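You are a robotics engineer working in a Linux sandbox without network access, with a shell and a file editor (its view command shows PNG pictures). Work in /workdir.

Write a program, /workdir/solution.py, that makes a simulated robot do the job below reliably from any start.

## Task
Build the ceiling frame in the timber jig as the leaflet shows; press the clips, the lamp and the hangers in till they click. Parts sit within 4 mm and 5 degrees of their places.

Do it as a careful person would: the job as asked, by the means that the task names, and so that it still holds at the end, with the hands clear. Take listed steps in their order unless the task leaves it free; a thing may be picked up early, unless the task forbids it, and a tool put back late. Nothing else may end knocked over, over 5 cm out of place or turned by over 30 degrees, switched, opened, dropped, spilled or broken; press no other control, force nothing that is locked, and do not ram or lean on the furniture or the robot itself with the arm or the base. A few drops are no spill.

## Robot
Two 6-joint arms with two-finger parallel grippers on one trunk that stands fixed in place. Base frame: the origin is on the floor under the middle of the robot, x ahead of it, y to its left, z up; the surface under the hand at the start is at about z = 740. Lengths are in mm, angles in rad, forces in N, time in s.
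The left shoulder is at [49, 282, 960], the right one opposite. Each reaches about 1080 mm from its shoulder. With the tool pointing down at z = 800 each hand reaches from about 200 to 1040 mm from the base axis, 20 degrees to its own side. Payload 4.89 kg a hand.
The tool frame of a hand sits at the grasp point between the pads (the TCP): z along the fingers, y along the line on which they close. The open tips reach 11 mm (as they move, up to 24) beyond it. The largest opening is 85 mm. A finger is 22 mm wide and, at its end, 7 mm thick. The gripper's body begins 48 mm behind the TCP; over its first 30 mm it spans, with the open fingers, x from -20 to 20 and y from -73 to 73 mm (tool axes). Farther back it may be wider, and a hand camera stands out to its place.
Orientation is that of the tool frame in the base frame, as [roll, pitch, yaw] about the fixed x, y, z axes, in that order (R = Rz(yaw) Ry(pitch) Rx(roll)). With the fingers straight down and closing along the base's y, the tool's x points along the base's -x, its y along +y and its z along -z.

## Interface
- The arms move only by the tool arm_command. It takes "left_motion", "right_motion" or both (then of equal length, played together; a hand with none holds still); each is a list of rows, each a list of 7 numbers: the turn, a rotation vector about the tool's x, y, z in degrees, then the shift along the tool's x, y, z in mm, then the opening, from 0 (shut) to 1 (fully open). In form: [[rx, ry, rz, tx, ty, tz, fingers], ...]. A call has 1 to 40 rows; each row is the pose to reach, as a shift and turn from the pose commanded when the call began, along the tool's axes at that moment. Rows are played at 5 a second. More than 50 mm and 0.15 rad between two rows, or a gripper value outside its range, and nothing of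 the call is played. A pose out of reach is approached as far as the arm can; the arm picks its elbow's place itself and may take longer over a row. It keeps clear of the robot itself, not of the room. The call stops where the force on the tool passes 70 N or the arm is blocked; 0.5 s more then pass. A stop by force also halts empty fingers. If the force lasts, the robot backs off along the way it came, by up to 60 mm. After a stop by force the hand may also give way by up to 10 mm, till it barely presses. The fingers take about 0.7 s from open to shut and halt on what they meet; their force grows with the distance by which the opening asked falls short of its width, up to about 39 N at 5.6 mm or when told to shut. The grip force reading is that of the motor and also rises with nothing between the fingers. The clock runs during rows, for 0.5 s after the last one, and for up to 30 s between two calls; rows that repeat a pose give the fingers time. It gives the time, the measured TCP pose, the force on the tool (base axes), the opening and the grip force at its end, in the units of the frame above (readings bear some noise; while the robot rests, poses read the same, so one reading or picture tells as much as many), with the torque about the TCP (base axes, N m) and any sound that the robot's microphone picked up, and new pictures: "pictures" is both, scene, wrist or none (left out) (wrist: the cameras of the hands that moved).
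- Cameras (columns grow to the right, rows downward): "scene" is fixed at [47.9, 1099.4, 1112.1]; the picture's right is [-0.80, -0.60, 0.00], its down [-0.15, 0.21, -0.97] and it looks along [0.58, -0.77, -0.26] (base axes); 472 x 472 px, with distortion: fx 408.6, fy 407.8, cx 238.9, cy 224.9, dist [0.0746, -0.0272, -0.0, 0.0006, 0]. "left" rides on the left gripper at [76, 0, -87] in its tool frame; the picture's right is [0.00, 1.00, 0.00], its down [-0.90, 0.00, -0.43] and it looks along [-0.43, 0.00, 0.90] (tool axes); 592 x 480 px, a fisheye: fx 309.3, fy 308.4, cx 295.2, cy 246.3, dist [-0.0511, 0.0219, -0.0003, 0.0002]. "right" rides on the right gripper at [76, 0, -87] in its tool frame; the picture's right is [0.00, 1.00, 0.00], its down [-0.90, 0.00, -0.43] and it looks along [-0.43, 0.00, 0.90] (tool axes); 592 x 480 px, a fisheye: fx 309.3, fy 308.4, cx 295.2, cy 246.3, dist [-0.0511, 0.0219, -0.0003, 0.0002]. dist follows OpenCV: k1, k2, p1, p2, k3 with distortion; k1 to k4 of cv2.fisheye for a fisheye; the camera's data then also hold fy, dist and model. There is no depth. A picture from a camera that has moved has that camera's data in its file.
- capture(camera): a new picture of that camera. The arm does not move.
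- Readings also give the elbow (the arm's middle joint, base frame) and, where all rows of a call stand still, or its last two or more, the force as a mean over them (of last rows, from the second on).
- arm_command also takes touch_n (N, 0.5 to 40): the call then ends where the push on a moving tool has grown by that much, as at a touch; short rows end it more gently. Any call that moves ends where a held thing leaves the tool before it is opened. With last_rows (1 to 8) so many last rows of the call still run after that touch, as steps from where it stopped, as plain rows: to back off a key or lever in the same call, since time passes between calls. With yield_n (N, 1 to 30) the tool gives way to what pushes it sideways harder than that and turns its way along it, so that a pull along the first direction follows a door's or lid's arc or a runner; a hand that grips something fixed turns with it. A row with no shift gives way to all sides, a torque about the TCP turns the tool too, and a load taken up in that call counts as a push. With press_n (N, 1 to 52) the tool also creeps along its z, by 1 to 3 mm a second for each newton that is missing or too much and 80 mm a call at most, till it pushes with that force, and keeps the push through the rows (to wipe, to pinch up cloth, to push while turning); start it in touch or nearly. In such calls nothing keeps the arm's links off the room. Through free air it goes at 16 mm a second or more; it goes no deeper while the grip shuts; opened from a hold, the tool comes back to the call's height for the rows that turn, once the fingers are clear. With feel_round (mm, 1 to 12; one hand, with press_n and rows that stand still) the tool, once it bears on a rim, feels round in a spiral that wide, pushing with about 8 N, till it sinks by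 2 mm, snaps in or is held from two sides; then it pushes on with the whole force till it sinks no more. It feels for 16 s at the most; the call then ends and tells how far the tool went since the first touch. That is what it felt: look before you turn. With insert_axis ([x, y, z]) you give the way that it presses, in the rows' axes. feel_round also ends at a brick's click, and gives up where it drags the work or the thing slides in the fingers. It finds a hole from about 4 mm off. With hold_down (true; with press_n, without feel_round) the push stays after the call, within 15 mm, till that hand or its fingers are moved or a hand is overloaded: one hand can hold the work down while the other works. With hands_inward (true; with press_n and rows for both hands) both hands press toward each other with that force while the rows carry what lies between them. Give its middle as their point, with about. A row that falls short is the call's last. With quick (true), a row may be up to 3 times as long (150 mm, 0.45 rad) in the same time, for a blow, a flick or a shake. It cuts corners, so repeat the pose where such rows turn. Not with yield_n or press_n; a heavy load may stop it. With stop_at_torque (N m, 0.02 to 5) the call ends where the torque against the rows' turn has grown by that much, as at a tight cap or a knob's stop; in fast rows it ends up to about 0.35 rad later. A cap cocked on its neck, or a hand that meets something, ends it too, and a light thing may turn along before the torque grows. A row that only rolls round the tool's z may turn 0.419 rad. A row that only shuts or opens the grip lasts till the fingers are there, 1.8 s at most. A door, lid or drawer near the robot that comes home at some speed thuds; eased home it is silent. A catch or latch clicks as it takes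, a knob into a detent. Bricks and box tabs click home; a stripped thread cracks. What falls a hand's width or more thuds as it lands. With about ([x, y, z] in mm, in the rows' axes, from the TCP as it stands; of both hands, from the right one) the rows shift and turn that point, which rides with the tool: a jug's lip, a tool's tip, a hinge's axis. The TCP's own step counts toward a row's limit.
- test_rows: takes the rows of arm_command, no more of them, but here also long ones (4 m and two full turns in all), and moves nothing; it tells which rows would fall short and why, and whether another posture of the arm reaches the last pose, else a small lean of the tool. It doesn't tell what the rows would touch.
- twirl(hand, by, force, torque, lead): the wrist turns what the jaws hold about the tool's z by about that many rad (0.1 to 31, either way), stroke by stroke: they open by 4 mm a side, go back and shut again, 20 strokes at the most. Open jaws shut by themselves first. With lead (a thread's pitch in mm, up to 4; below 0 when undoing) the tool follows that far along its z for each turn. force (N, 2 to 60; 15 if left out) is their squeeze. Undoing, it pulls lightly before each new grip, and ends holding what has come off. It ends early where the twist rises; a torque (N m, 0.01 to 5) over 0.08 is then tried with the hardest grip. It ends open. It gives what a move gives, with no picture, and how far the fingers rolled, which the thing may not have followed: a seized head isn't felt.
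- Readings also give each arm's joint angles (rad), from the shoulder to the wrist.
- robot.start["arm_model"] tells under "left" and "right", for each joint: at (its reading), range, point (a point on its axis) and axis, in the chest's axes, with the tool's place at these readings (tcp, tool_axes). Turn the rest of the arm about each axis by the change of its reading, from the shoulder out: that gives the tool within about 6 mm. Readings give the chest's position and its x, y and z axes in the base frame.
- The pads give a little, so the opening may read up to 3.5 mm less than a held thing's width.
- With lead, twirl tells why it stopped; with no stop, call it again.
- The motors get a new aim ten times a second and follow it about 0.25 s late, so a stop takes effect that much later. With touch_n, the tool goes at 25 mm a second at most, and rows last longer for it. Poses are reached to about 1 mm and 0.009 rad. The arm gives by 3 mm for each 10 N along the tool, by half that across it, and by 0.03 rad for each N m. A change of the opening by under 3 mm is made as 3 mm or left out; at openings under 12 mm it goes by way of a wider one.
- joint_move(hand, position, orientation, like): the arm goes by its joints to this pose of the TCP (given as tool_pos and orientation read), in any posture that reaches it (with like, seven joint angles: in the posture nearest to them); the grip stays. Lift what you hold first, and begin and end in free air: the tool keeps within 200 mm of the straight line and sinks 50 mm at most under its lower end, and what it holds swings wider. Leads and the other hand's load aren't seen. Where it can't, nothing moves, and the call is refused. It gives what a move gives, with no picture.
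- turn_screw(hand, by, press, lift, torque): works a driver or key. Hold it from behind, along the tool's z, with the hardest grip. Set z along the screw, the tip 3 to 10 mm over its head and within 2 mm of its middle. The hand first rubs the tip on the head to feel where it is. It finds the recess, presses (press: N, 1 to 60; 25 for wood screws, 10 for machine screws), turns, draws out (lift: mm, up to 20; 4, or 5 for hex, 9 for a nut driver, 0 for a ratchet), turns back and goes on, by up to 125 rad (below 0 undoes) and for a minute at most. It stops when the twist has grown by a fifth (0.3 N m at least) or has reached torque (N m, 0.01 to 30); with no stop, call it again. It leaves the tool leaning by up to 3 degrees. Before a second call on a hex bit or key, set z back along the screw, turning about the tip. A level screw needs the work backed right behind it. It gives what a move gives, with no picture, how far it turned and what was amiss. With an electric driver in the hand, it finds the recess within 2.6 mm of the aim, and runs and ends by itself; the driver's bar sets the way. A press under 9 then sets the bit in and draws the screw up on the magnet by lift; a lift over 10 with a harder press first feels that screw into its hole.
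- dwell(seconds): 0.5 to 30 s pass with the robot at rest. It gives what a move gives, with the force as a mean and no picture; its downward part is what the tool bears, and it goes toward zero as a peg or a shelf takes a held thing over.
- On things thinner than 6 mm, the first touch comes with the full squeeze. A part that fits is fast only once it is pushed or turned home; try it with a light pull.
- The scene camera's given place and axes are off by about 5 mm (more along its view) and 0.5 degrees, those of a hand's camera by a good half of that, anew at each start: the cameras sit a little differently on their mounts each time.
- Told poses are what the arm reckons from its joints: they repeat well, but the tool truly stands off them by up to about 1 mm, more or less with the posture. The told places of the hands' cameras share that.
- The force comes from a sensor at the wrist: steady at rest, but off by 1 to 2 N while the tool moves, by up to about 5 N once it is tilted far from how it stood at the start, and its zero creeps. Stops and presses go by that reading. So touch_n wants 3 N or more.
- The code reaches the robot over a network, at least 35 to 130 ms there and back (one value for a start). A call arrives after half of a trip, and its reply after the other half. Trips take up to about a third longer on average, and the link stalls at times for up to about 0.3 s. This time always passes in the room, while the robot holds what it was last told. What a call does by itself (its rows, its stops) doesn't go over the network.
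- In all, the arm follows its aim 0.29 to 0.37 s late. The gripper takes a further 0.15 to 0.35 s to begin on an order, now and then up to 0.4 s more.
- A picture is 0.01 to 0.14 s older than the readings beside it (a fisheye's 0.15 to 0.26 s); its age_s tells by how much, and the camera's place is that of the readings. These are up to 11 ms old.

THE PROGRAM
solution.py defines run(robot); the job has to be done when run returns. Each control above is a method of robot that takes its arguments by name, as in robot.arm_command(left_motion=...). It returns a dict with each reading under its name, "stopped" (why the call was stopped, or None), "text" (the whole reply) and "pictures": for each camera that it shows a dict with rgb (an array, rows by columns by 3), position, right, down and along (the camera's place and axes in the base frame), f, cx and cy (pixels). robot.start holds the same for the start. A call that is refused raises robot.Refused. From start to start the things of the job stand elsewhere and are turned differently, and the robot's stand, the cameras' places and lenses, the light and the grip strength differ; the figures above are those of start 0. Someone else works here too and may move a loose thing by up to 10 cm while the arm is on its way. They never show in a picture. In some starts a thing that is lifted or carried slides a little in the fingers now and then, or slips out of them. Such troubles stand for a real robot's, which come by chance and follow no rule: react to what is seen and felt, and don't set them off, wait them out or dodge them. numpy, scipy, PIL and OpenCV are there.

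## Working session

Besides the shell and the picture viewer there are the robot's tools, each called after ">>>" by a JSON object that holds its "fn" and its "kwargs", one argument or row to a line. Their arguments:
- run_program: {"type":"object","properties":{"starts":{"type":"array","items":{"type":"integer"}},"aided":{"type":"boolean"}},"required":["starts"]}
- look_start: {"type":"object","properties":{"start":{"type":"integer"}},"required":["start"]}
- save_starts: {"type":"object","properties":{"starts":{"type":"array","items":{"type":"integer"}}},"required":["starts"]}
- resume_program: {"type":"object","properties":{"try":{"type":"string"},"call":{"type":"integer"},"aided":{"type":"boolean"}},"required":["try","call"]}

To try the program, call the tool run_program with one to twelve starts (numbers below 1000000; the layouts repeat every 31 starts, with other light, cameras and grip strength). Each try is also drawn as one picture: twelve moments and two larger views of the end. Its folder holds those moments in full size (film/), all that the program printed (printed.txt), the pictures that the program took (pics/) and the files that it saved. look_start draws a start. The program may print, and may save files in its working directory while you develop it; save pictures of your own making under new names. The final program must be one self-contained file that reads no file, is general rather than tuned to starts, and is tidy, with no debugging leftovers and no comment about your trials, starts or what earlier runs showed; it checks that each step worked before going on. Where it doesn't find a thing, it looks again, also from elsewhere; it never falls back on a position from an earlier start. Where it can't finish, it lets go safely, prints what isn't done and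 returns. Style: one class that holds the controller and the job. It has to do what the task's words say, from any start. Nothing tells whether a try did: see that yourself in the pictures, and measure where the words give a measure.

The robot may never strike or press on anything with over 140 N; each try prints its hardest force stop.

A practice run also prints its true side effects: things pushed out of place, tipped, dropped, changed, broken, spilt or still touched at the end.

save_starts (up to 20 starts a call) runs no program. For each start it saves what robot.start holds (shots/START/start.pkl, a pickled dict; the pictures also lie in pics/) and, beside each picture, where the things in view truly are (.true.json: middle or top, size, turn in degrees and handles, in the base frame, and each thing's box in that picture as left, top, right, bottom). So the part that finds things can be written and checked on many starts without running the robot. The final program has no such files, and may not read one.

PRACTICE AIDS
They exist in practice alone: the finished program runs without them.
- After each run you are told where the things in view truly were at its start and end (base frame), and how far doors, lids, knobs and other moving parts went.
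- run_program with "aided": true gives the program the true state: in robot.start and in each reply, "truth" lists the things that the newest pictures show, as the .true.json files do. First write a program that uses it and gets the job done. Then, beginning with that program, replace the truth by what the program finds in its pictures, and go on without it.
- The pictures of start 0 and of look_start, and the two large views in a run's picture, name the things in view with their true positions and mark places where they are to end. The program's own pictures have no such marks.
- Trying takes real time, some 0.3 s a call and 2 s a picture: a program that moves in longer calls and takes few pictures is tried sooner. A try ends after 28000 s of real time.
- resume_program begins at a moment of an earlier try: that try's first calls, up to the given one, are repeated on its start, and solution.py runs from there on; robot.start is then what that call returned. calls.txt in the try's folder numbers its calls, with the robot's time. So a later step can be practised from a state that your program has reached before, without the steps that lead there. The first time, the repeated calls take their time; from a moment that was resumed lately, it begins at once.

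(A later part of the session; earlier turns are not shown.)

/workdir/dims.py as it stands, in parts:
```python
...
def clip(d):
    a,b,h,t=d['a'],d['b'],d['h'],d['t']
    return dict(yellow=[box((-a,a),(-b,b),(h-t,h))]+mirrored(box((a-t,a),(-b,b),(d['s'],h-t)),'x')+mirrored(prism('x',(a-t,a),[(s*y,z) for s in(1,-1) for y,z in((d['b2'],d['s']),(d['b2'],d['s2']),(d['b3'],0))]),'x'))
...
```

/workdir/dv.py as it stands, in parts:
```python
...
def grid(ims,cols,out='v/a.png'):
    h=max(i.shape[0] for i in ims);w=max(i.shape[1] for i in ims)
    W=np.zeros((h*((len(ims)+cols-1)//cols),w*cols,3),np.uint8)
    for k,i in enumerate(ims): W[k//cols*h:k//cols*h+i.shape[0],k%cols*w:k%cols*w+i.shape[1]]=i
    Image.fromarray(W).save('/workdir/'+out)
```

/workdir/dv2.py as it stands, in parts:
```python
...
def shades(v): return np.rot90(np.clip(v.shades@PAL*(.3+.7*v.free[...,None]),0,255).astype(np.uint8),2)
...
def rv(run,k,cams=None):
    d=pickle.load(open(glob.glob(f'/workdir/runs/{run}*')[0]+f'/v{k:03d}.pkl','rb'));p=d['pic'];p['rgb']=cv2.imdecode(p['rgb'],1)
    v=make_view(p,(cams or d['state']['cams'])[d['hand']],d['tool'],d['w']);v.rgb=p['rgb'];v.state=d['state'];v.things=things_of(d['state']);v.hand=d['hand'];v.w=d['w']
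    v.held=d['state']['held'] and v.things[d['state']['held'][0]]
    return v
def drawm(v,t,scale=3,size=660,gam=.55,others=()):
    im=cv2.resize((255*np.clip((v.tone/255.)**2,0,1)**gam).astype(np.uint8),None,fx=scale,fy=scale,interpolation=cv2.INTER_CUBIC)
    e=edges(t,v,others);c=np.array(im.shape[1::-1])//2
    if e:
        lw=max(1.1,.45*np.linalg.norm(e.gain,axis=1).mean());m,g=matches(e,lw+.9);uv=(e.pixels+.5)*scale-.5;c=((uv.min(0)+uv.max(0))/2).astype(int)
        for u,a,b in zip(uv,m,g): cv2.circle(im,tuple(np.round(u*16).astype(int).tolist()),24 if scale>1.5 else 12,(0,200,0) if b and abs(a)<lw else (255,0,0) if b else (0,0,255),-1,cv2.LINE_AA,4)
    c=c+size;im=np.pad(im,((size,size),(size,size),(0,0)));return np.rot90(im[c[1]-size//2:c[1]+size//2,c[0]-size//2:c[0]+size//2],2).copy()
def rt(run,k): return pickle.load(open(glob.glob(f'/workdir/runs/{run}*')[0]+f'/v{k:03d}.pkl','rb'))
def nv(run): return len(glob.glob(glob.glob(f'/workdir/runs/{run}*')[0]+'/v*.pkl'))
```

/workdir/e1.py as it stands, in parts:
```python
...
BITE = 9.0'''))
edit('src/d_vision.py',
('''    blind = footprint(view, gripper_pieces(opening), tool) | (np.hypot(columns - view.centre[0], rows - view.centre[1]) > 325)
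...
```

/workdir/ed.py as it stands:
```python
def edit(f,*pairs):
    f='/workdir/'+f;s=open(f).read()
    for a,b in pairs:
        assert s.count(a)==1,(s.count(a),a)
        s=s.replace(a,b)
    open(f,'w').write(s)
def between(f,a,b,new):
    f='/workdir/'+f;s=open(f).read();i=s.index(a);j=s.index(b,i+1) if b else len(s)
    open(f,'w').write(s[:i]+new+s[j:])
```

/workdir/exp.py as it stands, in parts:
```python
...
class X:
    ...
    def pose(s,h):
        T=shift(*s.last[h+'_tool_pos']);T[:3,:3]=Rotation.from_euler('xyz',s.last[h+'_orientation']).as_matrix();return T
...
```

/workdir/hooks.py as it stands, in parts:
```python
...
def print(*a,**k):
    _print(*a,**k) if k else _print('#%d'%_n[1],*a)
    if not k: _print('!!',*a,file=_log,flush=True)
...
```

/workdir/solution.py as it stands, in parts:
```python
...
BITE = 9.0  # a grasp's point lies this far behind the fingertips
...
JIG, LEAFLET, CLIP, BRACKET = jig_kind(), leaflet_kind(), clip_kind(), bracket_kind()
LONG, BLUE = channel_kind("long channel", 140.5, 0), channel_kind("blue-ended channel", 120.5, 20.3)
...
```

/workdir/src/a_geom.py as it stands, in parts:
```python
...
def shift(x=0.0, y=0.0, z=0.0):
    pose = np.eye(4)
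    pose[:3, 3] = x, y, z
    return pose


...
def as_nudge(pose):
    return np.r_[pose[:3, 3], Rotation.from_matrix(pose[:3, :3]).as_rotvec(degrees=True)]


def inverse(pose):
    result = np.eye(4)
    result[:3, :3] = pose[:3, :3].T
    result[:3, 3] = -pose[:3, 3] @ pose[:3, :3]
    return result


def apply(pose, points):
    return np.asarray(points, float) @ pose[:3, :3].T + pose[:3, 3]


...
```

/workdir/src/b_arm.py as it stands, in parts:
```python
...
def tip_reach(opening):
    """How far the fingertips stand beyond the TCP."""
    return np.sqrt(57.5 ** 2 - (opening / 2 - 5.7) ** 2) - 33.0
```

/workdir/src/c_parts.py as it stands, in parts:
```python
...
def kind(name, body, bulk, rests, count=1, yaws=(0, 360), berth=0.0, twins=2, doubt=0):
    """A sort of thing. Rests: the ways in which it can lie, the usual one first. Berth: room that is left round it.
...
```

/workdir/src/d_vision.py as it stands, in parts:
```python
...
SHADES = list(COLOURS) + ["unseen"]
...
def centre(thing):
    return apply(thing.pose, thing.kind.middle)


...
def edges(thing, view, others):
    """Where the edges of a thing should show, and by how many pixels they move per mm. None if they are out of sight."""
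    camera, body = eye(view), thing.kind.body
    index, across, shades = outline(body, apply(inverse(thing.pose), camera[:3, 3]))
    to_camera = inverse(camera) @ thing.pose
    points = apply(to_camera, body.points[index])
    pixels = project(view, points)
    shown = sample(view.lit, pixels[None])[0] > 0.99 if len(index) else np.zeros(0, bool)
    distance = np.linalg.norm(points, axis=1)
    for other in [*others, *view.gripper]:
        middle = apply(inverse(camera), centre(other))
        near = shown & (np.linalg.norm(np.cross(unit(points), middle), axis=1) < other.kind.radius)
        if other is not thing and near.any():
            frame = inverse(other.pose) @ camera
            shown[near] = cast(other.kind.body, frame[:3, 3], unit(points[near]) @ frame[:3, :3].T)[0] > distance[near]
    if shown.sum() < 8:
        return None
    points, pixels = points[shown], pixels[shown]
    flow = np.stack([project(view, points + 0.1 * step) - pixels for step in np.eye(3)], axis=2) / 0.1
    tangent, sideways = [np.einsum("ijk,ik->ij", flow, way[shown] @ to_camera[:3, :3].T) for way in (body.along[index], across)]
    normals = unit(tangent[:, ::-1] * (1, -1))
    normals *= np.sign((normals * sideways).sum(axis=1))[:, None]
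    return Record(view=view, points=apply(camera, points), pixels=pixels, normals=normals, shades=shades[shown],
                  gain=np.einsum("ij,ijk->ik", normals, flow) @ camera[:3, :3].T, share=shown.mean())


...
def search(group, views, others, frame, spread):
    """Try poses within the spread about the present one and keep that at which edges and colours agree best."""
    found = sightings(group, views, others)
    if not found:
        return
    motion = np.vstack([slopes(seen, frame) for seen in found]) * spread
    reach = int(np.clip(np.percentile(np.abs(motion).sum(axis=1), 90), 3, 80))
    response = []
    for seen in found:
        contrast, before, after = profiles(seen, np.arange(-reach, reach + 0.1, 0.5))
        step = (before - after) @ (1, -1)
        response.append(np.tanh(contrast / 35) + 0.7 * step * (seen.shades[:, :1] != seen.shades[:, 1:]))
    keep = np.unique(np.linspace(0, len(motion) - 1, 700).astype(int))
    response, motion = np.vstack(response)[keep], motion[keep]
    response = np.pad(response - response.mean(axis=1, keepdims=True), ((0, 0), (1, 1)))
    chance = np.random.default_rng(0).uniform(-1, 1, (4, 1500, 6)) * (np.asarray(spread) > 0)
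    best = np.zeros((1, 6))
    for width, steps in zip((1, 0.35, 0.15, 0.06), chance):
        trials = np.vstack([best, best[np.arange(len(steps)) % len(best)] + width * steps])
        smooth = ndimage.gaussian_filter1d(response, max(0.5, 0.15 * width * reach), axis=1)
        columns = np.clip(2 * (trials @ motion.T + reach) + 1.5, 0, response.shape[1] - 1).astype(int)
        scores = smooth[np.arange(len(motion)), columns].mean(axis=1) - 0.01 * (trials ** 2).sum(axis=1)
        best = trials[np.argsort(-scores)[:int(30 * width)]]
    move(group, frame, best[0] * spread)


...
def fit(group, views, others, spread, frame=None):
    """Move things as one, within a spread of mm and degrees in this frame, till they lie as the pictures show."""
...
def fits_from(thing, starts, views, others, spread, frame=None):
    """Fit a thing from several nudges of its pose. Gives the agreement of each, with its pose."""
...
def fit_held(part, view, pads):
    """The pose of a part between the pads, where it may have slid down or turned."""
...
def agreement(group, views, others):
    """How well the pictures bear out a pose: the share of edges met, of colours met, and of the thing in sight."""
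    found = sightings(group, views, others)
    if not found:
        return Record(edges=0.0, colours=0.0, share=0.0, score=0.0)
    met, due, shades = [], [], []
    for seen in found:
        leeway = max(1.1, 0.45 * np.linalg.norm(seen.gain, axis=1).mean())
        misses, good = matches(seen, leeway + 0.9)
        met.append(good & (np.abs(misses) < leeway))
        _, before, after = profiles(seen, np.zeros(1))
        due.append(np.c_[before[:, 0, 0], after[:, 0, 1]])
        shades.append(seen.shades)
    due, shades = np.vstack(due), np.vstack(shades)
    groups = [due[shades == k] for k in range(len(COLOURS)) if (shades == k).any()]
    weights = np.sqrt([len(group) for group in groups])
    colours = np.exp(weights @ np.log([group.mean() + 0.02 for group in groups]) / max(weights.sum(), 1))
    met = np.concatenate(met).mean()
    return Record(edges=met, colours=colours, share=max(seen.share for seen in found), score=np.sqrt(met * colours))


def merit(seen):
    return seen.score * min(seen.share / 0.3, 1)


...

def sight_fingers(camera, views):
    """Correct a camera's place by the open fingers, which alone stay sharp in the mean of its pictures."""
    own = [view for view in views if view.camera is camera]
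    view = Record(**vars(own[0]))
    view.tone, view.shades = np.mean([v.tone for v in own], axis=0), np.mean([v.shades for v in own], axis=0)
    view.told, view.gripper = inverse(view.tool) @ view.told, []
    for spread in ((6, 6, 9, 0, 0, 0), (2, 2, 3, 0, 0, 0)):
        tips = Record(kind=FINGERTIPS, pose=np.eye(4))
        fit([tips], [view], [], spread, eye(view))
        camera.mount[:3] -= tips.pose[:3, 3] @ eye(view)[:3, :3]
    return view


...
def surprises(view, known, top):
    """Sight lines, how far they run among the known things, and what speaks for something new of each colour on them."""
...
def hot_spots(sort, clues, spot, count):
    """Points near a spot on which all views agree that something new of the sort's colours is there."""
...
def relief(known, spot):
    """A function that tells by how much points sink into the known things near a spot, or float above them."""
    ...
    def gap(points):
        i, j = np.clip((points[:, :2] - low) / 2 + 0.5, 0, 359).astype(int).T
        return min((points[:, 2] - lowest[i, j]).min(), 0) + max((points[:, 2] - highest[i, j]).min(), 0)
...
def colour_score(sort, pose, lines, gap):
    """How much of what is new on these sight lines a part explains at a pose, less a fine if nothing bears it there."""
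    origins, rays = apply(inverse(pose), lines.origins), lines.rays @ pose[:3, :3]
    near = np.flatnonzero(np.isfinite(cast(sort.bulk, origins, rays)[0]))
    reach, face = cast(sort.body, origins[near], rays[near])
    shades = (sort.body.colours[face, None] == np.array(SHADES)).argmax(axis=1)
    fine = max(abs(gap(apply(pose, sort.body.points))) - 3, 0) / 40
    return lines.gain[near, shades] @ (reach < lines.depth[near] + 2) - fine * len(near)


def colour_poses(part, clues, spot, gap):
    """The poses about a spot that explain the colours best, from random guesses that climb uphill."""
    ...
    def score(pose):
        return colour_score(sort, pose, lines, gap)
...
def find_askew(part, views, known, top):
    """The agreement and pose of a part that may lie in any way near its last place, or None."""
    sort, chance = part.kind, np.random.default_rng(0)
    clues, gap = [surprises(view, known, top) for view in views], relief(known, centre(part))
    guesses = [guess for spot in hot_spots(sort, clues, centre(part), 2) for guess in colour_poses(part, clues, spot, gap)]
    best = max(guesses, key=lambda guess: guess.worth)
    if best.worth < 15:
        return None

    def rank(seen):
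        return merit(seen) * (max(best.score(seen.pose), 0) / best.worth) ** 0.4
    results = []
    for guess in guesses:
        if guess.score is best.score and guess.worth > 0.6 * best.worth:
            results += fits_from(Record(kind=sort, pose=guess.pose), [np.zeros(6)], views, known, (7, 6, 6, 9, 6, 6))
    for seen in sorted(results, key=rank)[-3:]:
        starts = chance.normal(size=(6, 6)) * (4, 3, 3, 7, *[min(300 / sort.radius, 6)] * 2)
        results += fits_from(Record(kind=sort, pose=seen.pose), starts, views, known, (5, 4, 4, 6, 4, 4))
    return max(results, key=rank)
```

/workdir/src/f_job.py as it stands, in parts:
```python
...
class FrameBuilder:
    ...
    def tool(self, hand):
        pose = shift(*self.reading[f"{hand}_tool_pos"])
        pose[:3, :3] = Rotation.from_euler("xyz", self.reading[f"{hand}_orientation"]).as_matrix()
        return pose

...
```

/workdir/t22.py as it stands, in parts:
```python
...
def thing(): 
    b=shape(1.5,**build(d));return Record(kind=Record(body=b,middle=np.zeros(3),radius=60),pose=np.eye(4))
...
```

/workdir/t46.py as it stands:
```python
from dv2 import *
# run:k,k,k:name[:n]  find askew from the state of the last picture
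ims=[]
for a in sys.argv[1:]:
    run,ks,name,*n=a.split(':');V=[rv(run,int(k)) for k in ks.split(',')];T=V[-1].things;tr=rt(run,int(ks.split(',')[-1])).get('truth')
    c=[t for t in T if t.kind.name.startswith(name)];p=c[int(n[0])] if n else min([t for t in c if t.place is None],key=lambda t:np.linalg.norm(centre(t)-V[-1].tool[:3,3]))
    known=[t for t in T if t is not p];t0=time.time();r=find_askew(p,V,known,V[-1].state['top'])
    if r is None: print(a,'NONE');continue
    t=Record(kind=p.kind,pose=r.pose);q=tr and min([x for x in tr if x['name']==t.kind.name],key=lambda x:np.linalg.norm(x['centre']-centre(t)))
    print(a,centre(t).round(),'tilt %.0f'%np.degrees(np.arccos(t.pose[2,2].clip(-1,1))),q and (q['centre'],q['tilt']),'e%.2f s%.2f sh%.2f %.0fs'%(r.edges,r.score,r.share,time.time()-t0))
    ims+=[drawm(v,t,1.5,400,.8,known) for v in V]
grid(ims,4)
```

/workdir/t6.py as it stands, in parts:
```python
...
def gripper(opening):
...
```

View /workdir/v/a.png

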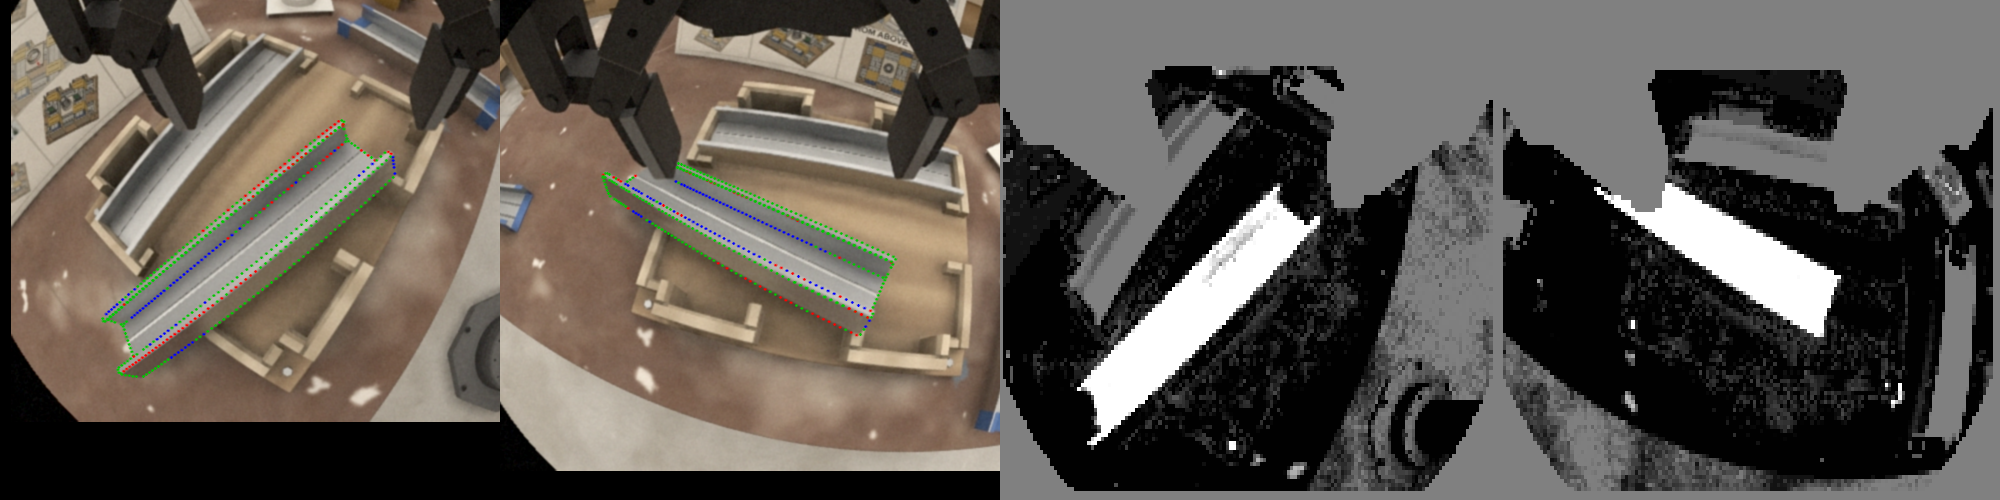

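```bash
cd /workdir && export OMP_NUM_THREADS=1 OPENBLAS_NUM_THREADS=1 && python - <<'E'
from ed import *
edit('src/d_vision.py',('''    shades = (sort.body.colours[face, None] == np.array(SHADES)).argmax(axis=1)
''','''    gain = lines.gain[near, (sort.body.colours[face, None] == np.array(SHADES)).argmax(axis=1)]
    mirroring = (sort.body.colours[face] == "steel") & (sort.body.planes[face, :3] @ pose[2, :3] < 0.4)
'''),('return lines.gain[near, shades] @ (reach','return np.where(mirroring & (gain < 0), 0.25 * gain, gain) @ (reach'),
('''        return merit(seen) * (max(best.score(seen.pose), 0) / best.worth) ** 0.4''','''        return (seen.edges - 0.3) * np.sqrt(seen.count * seen.colours * max(best.score(seen.pose), 0))'''),
('return Record(edges=0.0, colours=0.0, share=0.0, score=0.0)','return Record(edges=0.0, colours=0.0, share=0.0, score=0.0, count=0)'),
('''    return Record(edges=met, colours=colours, share=max(seen.share for seen in found), score=np.sqrt(met * colours))''','''    return Record(edges=met, colours=colours, share=max(seen.share for seen in found), score=np.sqrt(met * colours),
                  count=len(due))'''),
('''        starts = chance.normal(size=(6, 6)) * (4, 3, 3, 7, *[min(300 / sort.radius, 6)] * 2)
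        results += fits_from(Record(kind=sort, pose=seen.pose), starts, views, known, (5, 4, 4, 6, 4, 4))
''','''        for _ in range(2):
            starts = chance.normal(size=(5, 6)) * (4, 3, 3, 7, *[min(300 / sort.radius, 6)] * 2)
            seen = max([seen] + fits_from(Record(kind=sort, pose=seen.pose), starts, views, known, (5, 4, 4, 6, 4, 4)), key=rank)
        results.append(seen)
'''))
edit('t46.py',("'tilt %.0f'%","t.pose[2,:3],'tilt %.0f'%"))
E
python t46.py 012_start4:29,30:long 013_start4:54,55:spot & python t46.py 013_start4:45,46:lamp 013_start9:76,77:ceil 013_start9:41,42:cross; wait
```

```text
012_start4:29,30:long [793. 178. 782.] [-0.12  0.54 -0.83] tilt 147 None e0.81 s0.79 sh1.00 21s
013_start4:54,55:spot [ 659. -371.  769.] [ 0.79 -0.61  0.1 ] tilt 84 ([661.0, -371.0, 767.0], 83) e0.79 s0.67 sh1.00 17s
013_start4:45,46:lamp [ 955. -112.  753.] [-0.01  0.    1.  ] tilt 0 ([955.0, -112.0, 753.0], 0) e0.83 s0.75 sh1.00 27s
013_start9:76,77:ceil [1017. -190.  751.] [-1.    0.03  0.04] tilt 88 ([1011.0, -189.0, 756.0], 90) e0.76 s0.72 sh1.00 15s
013_start9:41,42:cross [649. -94. 764.] [0.01 0.05 1.  ] tilt 3 ([650.0, -93.0, 760.0], 0) e0.94 s0.88 sh1.00 10s
```

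```bash
cd /workdir && export OMP_NUM_THREADS=1 OPENBLAS_NUM_THREADS=1 && sed -i 's/drawm(v,t,1.5,400,.8,known)/drawm(v,t,2,700,.8,known)/' t46.py && python t46.py 012_start4:29,30:long; grep -i "long" runs/012_start4/*.txt | grep -v log.txt | head -5; ls runs/012_start4 | grep -v pkl
```

```text
012_start4:29,30:long [793. 178. 782.] [-0.12  0.54 -0.83] tilt 147 None e0.81 s0.79 sh1.00 20s
runs/012_start4/printed.txt:#36 long channel: no free way; looking again
runs/012_start4/printed.txt:#51 long channel: the lift was stopped; looking again
runs/012_start4/printed.txt:#74 long channel: no room for the hand with this hold; looking again
runs/012_start4/printed.txt:#107 long channel: the part slipped out of the fingers; looking again
runs/012_start4/printed.txt:#150 Stopped: a long channel could not be seated. Not done: long channel, blue-ended channel, blue-ended channel, cross clip, cross clip, cross clip, cross clip, lamp bracket, spot lamp, ceiling hanger, ceiling hanger
calls.txt
film
film.png
log.txt
pics
printed.txt
solution.py
```

View /workdir/v/a.png

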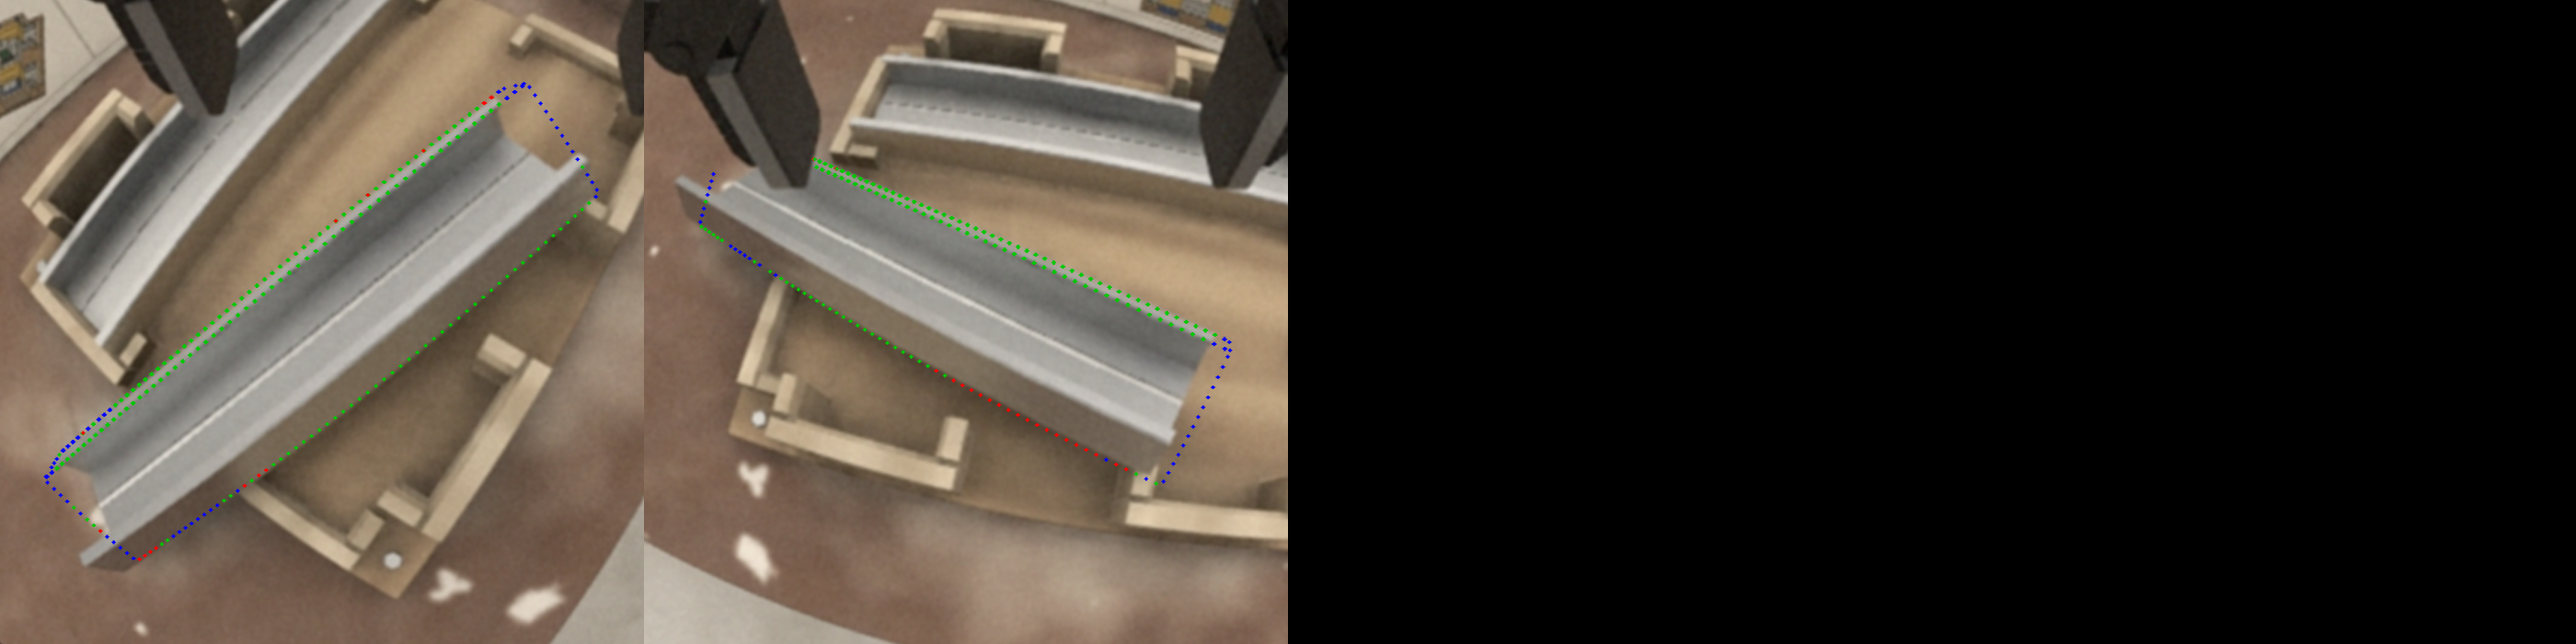

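```bash
cd /workdir && export OMP_NUM_THREADS=1 OPENBLAS_NUM_THREADS=1 && cat > t47.py <<'E'
from dv2 import *
V=[rv('012_start4',k) for k in (29,30)];T=V[-1].things;p=min([t for t in T if t.kind is LONG and t.place is None],key=lambda t:np.linalg.norm(centre(t)-V[-1].tool[:3,3]))
known=[t for t in T if t is not p];top=V[-1].state['top'];clues=[surprises(v,known,top) for v in V];gap=relief(known,centre(p));sp=hot_spots(LONG,clues,centre(p),2)
G=colour_poses(p,clues,sp[0],gap);ch=np.random.default_rng(0);R=[]
for g in G[12:]:
    r=fits_from(Record(kind=LONG,pose=g.pose),[np.zeros(6)],V,known,(7,6,6,9,6,6))[0];o='%.2f'%r.edges
    for it in range(3):
        r=max([r]+fits_from(Record(kind=LONG,pose=r.pose),ch.normal(size=(4,6))*(4,3,3,9,1.5,1),V,known,(5,4,4,6,2,1.5)),key=lambda r:(r.edges-.3)*r.count**.5);o+=' %.2f'%r.edges
    R.append(r);print('%.0f'%g.worth,apply(g.pose,LONG.middle).round(),g.pose[2,:3],'->',apply(r.pose,LONG.middle).round(),r.pose[2,:3],o,'c%.2f w%.0f n%d gap%.0f'%(r.colours,g.score(r.pose),r.count,gap(apply(r.pose,LONG.body.points))))
r=max(R,key=lambda r:(r.edges-.3)*r.count**.5);t=Record(kind=LONG,pose=r.pose)
grid([drawm(v,t,2,700,.8,known) for v in V],2)
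E
python t47.py
```

```text
1894 [801. 173. 774.] [ 0.01 -0.36  0.93] -> [794. 181. 782.] [ 0.02 -0.32  0.95] 0.45 0.48 0.49 0.56 c0.79 w1805 n913 gap-10
1833 [800. 175. 780.] [0.   0.11 0.99] -> [805. 176. 776.] [-0.   -0.12  0.99] 0.31 0.31 0.35 0.35 c0.46 w1717 n1441 gap-6
1846 [805. 179. 778.] [ 0.04 -0.14  0.99] -> [803. 176. 775.] [ 0.09 -0.75  0.66] 0.28 0.43 0.48 0.51 c0.95 w1616 n735 gap-15
1887 [805. 177. 778.] [0.   0.38 0.93] -> [794. 177. 778.] [-0.06  0.32  0.95] 0.30 0.43 0.53 0.53 c0.81 w1806 n920 gap-9
1874 [807. 180. 776.] [0.   0.4  0.92] -> [810. 194. 778.] [-0.02 -0.12  0.99] 0.30 0.31 0.34 0.34 c0.45 w1586 n1418 gap-5
1865 [806. 178. 776.] [-0.02  0.18  0.98] -> [795. 174. 774.] [-0.07  0.27  0.96] 0.29 0.30 0.38 0.47 c0.79 w1653 n871 gap-14
1885 [806. 175. 775.] [0.02 0.35 0.94] -> [803. 183. 772.] [0.1  0.62 0.78] 0.31 0.44 0.45 0.48 c0.85 w1161 n801 gap-21
1855 [798. 177. 779.] [-0.   -0.18  0.98] -> [794. 178. 780.] [ 0.03 -0.31  0.95] 0.53 0.53 0.57 0.57 c0.79 w1805 n919 gap-11
1910 [800. 179. 772.] [-0.02  0.27  0.96] -> [793. 177. 782.] [-0.04  0.32  0.95] 0.49 0.49 0.54 0.60 c0.78 w1846 n919 gap-7
1837 [797. 167. 784.] [0.08 0.37 0.92] -> [790. 171. 785.] [-0.07  0.33  0.94] 0.48 0.48 0.55 0.60 c0.76 w1816 n925 gap-2
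1886 [801. 174. 775.] [ 0.01 -0.31  0.95] -> [793. 185. 786.] [ 0.11 -0.33  0.94] 0.49 0.56 0.62 0.66 c0.78 w1886 n903 gap3
1864 [805. 170. 772.] [0.03 0.19 0.98] -> [799. 169. 775.] [-0.   0.6  0.8] 0.30 0.30 0.40 0.43 c0.80 w1673 n806 gap-5
```

```bash
cd /workdir && export OMP_NUM_THREADS=1 OPENBLAS_NUM_THREADS=1 && cat > t48.py <<'E'
from dv2 import *
V=[rv('012_start4',k) for k in (29,30)];T=V[-1].things;p=min([t for t in T if t.kind is LONG and t.place is None],key=lambda t:np.linalg.norm(centre(t)-V[-1].tool[:3,3]))
known=[t for t in T if t is not p];top=V[-1].state['top'];clues=[surprises(v,known,top) for v in V];gap=relief(known,centre(p));sp=hot_spots(LONG,clues,centre(p),2)
G=colour_poses(p,clues,sp[0],gap);ch=np.random.default_rng(0);g=G[22]
r=fits_from(Record(kind=LONG,pose=g.pose),[np.zeros(6)],V,known,(7,6,6,9,6,6))[0]
for it in range(14):
    r=max([r]+fits_from(Record(kind=LONG,pose=r.pose),ch.normal(size=(6,6))*(4,3,3,5,1.5,1),V,known,(5,4,4,6,2,1.5)),key=lambda r:(r.edges-.3)*r.count**.5)
    print(apply(r.pose,LONG.middle).round(),r.pose[2,:3],'e%.2f c%.2f w%.0f n%d gap%.0f'%(r.edges,r.colours,g.score(r.pose),r.count,gap(apply(r.pose,LONG.body.points))))
t=Record(kind=LONG,pose=r.pose)
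grid([drawm(v,t,2,700,.8,known) for v in V],2)
E
python t48.py | uniq
```

```text
[796. 180. 776.] [ 0.03 -0.28  0.96] e0.52 c0.81 w1769 n898 gap-14
[794. 181. 781.] [ 0.04 -0.32  0.95] e0.58 c0.79 w1859 n913 gap-6
[793. 182. 786.] [ 0.06 -0.34  0.94] e0.59 c0.77 w1892 n933 gap-1
[794. 186. 785.] [ 0.09 -0.34  0.94] e0.64 c0.79 w1903 n926 gap0
[794. 185. 783.] [ 0.11 -0.33  0.94] e0.70 c0.81 w1918 n928 gap0
```

View /workdir/v/a.png

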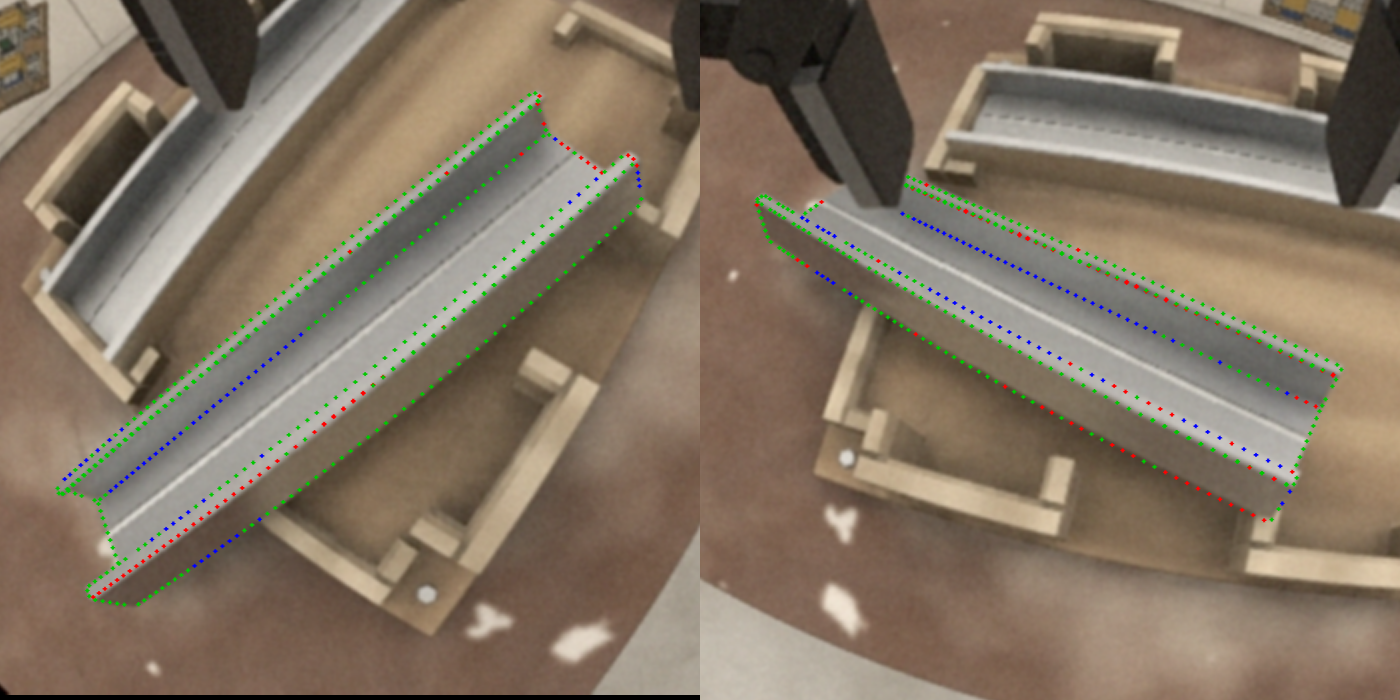

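```bash
cd /workdir && export OMP_NUM_THREADS=1 OPENBLAS_NUM_THREADS=1 && cp -r src src_c5a && python - <<'E'
from ed import *
edit('src/d_vision.py',('''    return Record(view=view, points=apply(camera, points), pixels=pixels, normals=normals, shades=shades[shown],
                  gain=''','''    course = np.abs(body.along[index[shown]]).argmax(axis=1)
    weights = (np.bincount(course)[course] + 8.0) ** -0.5  # edges that run a rare way count for more
    return Record(view=view, points=apply(camera, points), pixels=pixels, normals=normals, shades=shades[shown],
                  weights=weights / weights.mean(), gain='''),
('''    keep = np.unique(np.linspace(0, len(motion) - 1, 700).astype(int))
    response, motion = np.vstack(response)[keep], motion[keep]
''','''    weights = np.concatenate([seen.weights for seen in found])
    keep, weights = np.unique(np.searchsorted(weights.cumsum(), np.arange(700) / 700 * weights.sum()), return_counts=True)
    response, motion, weights = np.vstack(response)[keep], motion[keep], weights / 700
'''),
('''    chance = np.random.default_rng(0).uniform(-1, 1, (4, 1500, 6)) * (np.asarray(spread) > 0)
    best = np.zeros((1, 6))
    for width, steps in zip((1, 0.35, 0.15, 0.06), chance):
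        trials = np.vstack([best, best[np.arange(len(steps)) % len(best)] + width * steps])
''','''    chance = np.random.default_rng(0).uniform(-1, 1, (5, 1400, 6)) * (np.asarray(spread) > 0)
    stiffness, ways = np.linalg.eigh((motion.T * weights) @ motion)
    best = np.zeros((1, 6))
    for width, steps in zip((1, 0.45, 0.25, 0.12, 0.06), chance):
        slack = (1 + stiffness.clip(0) / (width * stiffness.clip(1e-6).max() ** 0.5 * 0.6) ** 2) ** -0.5
        steps = np.vstack([width * steps[::2], steps[1::2] @ (ways * slack * width ** 0.3) @ ways.T])
        trials = np.vstack([best, best[np.arange(len(steps)) % len(best)] + steps]).clip(-1.5, 1.5)
'''),
('scores = smooth[np.arange(len(motion)), columns].mean(axis=1) -','scores = smooth[np.arange(len(motion)), columns] @ weights -'),
('''    met = np.concatenate(met).mean()
''','''    met = np.average(np.concatenate(met), weights=np.concatenate([seen.weights for seen in found]))
'''))
edit('t46.py',("known=[t for t in T if t is not p];","known=[t for t in T if t is not p];[anchor(v,[t for t in known if t.kind is JIG or t.place is not None],known) for v in V];"))
edit('src/d_vision.py',('def sight_fingers(','''def displacement(view, fixed, others):
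    """By how much things that stand fast seem displaced in a picture; None if they don't show well."""
    copies = [Record(kind=thing.kind, pose=thing.pose) for thing in fixed]
    others = copies + [other for other in others if not any(other is thing for thing in fixed)]
    seen = fit(copies, [view], others, (3, 3, 2, 0.3, 0.3, 0.5), shift(*view.tool[:3, 3]))
    return copies[0].pose @ inverse(fixed[0].pose) if seen.edges > 0.45 and seen.count > 100 else None


def anchor(view, fixed, others):
    """Correct a picture's viewpoint by the things that stand fast."""
    error = displacement(view, fixed, others)
    if error is not None:
        view.told = inverse(error) @ view.told
        view.gripper[0].pose = inverse(error) @ view.tool


def sight_fingers('''))
E
cat > t34.py <<'E'
from dv2 import *
for run in sys.argv[1:]:
  last=None;E=[];T0=time.time()
  for k in range(8,nv(run)):
    v=rv(run,k)
    if not v.held: last=None;continue
    t=v.held;tr=rt(run,k)['truth'];q=min([x for x in tr if x['name']==t.kind.name],key=lambda x:np.linalg.norm(x['centre']-centre(t)))
    true=apply(inverse(v.tool),q['centre'])
    if last is None: off=v.state['held'][1];bias=apply(off,t.kind.middle)-true;prev=true
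    last=1;pads=v.tool@shift(z=tip_reach(v.w)-BITE);t.pose=v.tool@off;t.pose=fit_held(t,v,pads);e=agreement([t],[v],[]).edges;off=inverse(v.tool)@t.pose
    err=apply(off,t.kind.middle)-true-bias;dt=np.degrees(np.arccos(t.pose[2,2].clip(-1,1)))-q['tilt'];E.append(np.r_[err,dt])
    if np.abs(err).max()>2.6 or abs(dt)>2.5 or e<.55: print(run[-7:],k,t.kind.name[:6],'moved',(true-prev).round(),'err',err.round(1),'dtilt %.0f'%dt,'e%.2f'%e)
    prev=true
  print(run,len(E),'rms',np.sqrt(np.mean(np.square(E),0)),'%.0fs'%(time.time()-T0))
E
(python t46.py 012_start4:29,30:long 013_start4:54,55:spot 013_start9:76,77:ceil; python t34.py 013_start4) > o1 2>&1 & python t34.py 013_start9 013_start10 013_start8 > o2 2>&1; wait; cat o1 o2
```

```text
012_start4:29,30:long [795. 185. 784.] [ 0.11 -0.33  0.94] tilt 20 None e0.83 s0.82 sh1.00 20s
013_start4:54,55:spot [ 659. -371.  769.] [ 0.79 -0.61  0.1 ] tilt 84 ([661.0, -371.0, 767.0], 83) e0.77 s0.66 sh1.00 16s
013_start9:76,77:ceil [1008. -186.  760.] [-0.99  0.12 -0.08] tilt 94 ([1011.0, -189.0, 756.0], 90) e0.72 s0.68 sh1.00 15s
_start4 63 ceilin moved [-1. -1.  0.] err [0.1 1.3 2.6] dtilt 1 e0.91
013_start4 27 rms [0.6  0.71 0.96 0.44] 19s
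_start9 51 cross  moved [ 2.  0. -1.] err [-1.  -2.6  1.5] dtilt -3 e0.67
_start9 52 cross  moved [ 11.  -1. -23.] err [-17.  -2.  25.] dtilt -14 e0.60
_start9 53 cross  moved [-0.  0. -0.] err [-16.7  -2.3  25.1] dtilt -15 e0.57
_start9 54 cross  moved [ 1.  0. -0.] err [-17.8  -2.2  25.5] dtilt -16 e0.54
_start9 55 cross  moved [-0.  0. -1.] err [-17.6  -2.5  26.2] dtilt -16 e0.58
_start9 84 ceilin moved [-5. -0. -5.] err [0.1 0.6 3.5] dtilt -0 e0.90
013_start9 43 rms [5.34 1.14 7.84 4.72] 32s
start10 19 long c moved [1. 1. 0.] err [-0.6 -2.9 -0.4] dtilt 0 e0.81
013_start10 29 rms [0.63 1.16 0.69 0.68] 22s
_start8 53 spot l moved [-0.  0. -0.] err [-7.   1.8  0.4] dtilt 4 e0.80
_start8 57 ceilin moved [-2. -1.  4.] err [ 1.3  1.8 -3.5] dtilt 0 e0.71
_start8 62 ceilin moved [ 1.  0. -3.] err [-3.   1.2  4.1] dtilt 6 e0.83
_start8 63 ceilin moved [-0. -1.  1.] err [-3.5  2.   4.3] dtilt 5 e0.84
013_start8 53 rms [1.4  1.27 1.22 1.33] 31s
```

```bash
cd /workdir && export OMP_NUM_THREADS=1 OPENBLAS_NUM_THREADS=1 && cat > t44.py <<'E'
from dv2 import *
ims=[]
for a in sys.argv[3:]:
    run,k=a.split(':');v=rv(run,int(k));sc=float(sys.argv[1]);t=v.held;pads=v.tool@shift(z=tip_reach(v.w)-BITE)
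    P=t.pose;t.pose=fit_held(t,v,pads);e=agreement([t],[v],[]);tr=rt(run,int(k)).get('truth')
    q=tr and min([x for x in tr if x['name']==t.kind.name],key=lambda x:np.linalg.norm(x['centre']-centre(t)))
    print(a,'step',as_nudge(inverse(pads)@t.pose@inverse(P)@pads).round(1),'axis',(inverse(v.tool)@t.pose)[:3,2],q and (centre(t)-q['centre']).round(1))
    im=drawm(v,t,sc,int(sys.argv[2]),.5);cv2.putText(im,a[4:]+' %.2f w%.1f'%(e.edges,v.w),(5,25),0,.8,(255,255,0),2);ims.append(im)
grid(ims,3)
E
python t44.py 3 550 013_start8:52 013_start8:53 013_start4:59 013_start9:71 013_start9:72 012_start3:62
```

```text
013_start8:52 step [-1.9  0.3  0.2  0.   0.3  0. ] axis [ 0.7   0.   -0.71] [ 2.5 -0.5  0.7]
013_start8:53 step [-4.6  1.8  1.7  0.  -3.8  0. ] axis [ 0.75  0.   -0.66] [ 0.6 -4.8 -5.3]
013_start4:59 step [ 0.6 -0.1  0.  -0.   1.3  0. ] axis [-0.72 -0.   -0.69] [-0.3 -1.1  0.7]
013_start9:71 step [ 0.5 -0.7 -0.   0.   0.8 -0.1] axis [-0.72  0.   -0.7 ] [-1.2  0.3  0.5]
013_start9:72 step [ 1.3 -0.2 -0.  -0.1  0.1  0.2] axis [-0.71 -0.   -0.7 ] [-0.8 -2.1  0.9]
012_start3:62 step [-0.3  1.8 -0.4  0.1 -0.9  0.2] axis [ 0.87  0.01 -0.49] None
```

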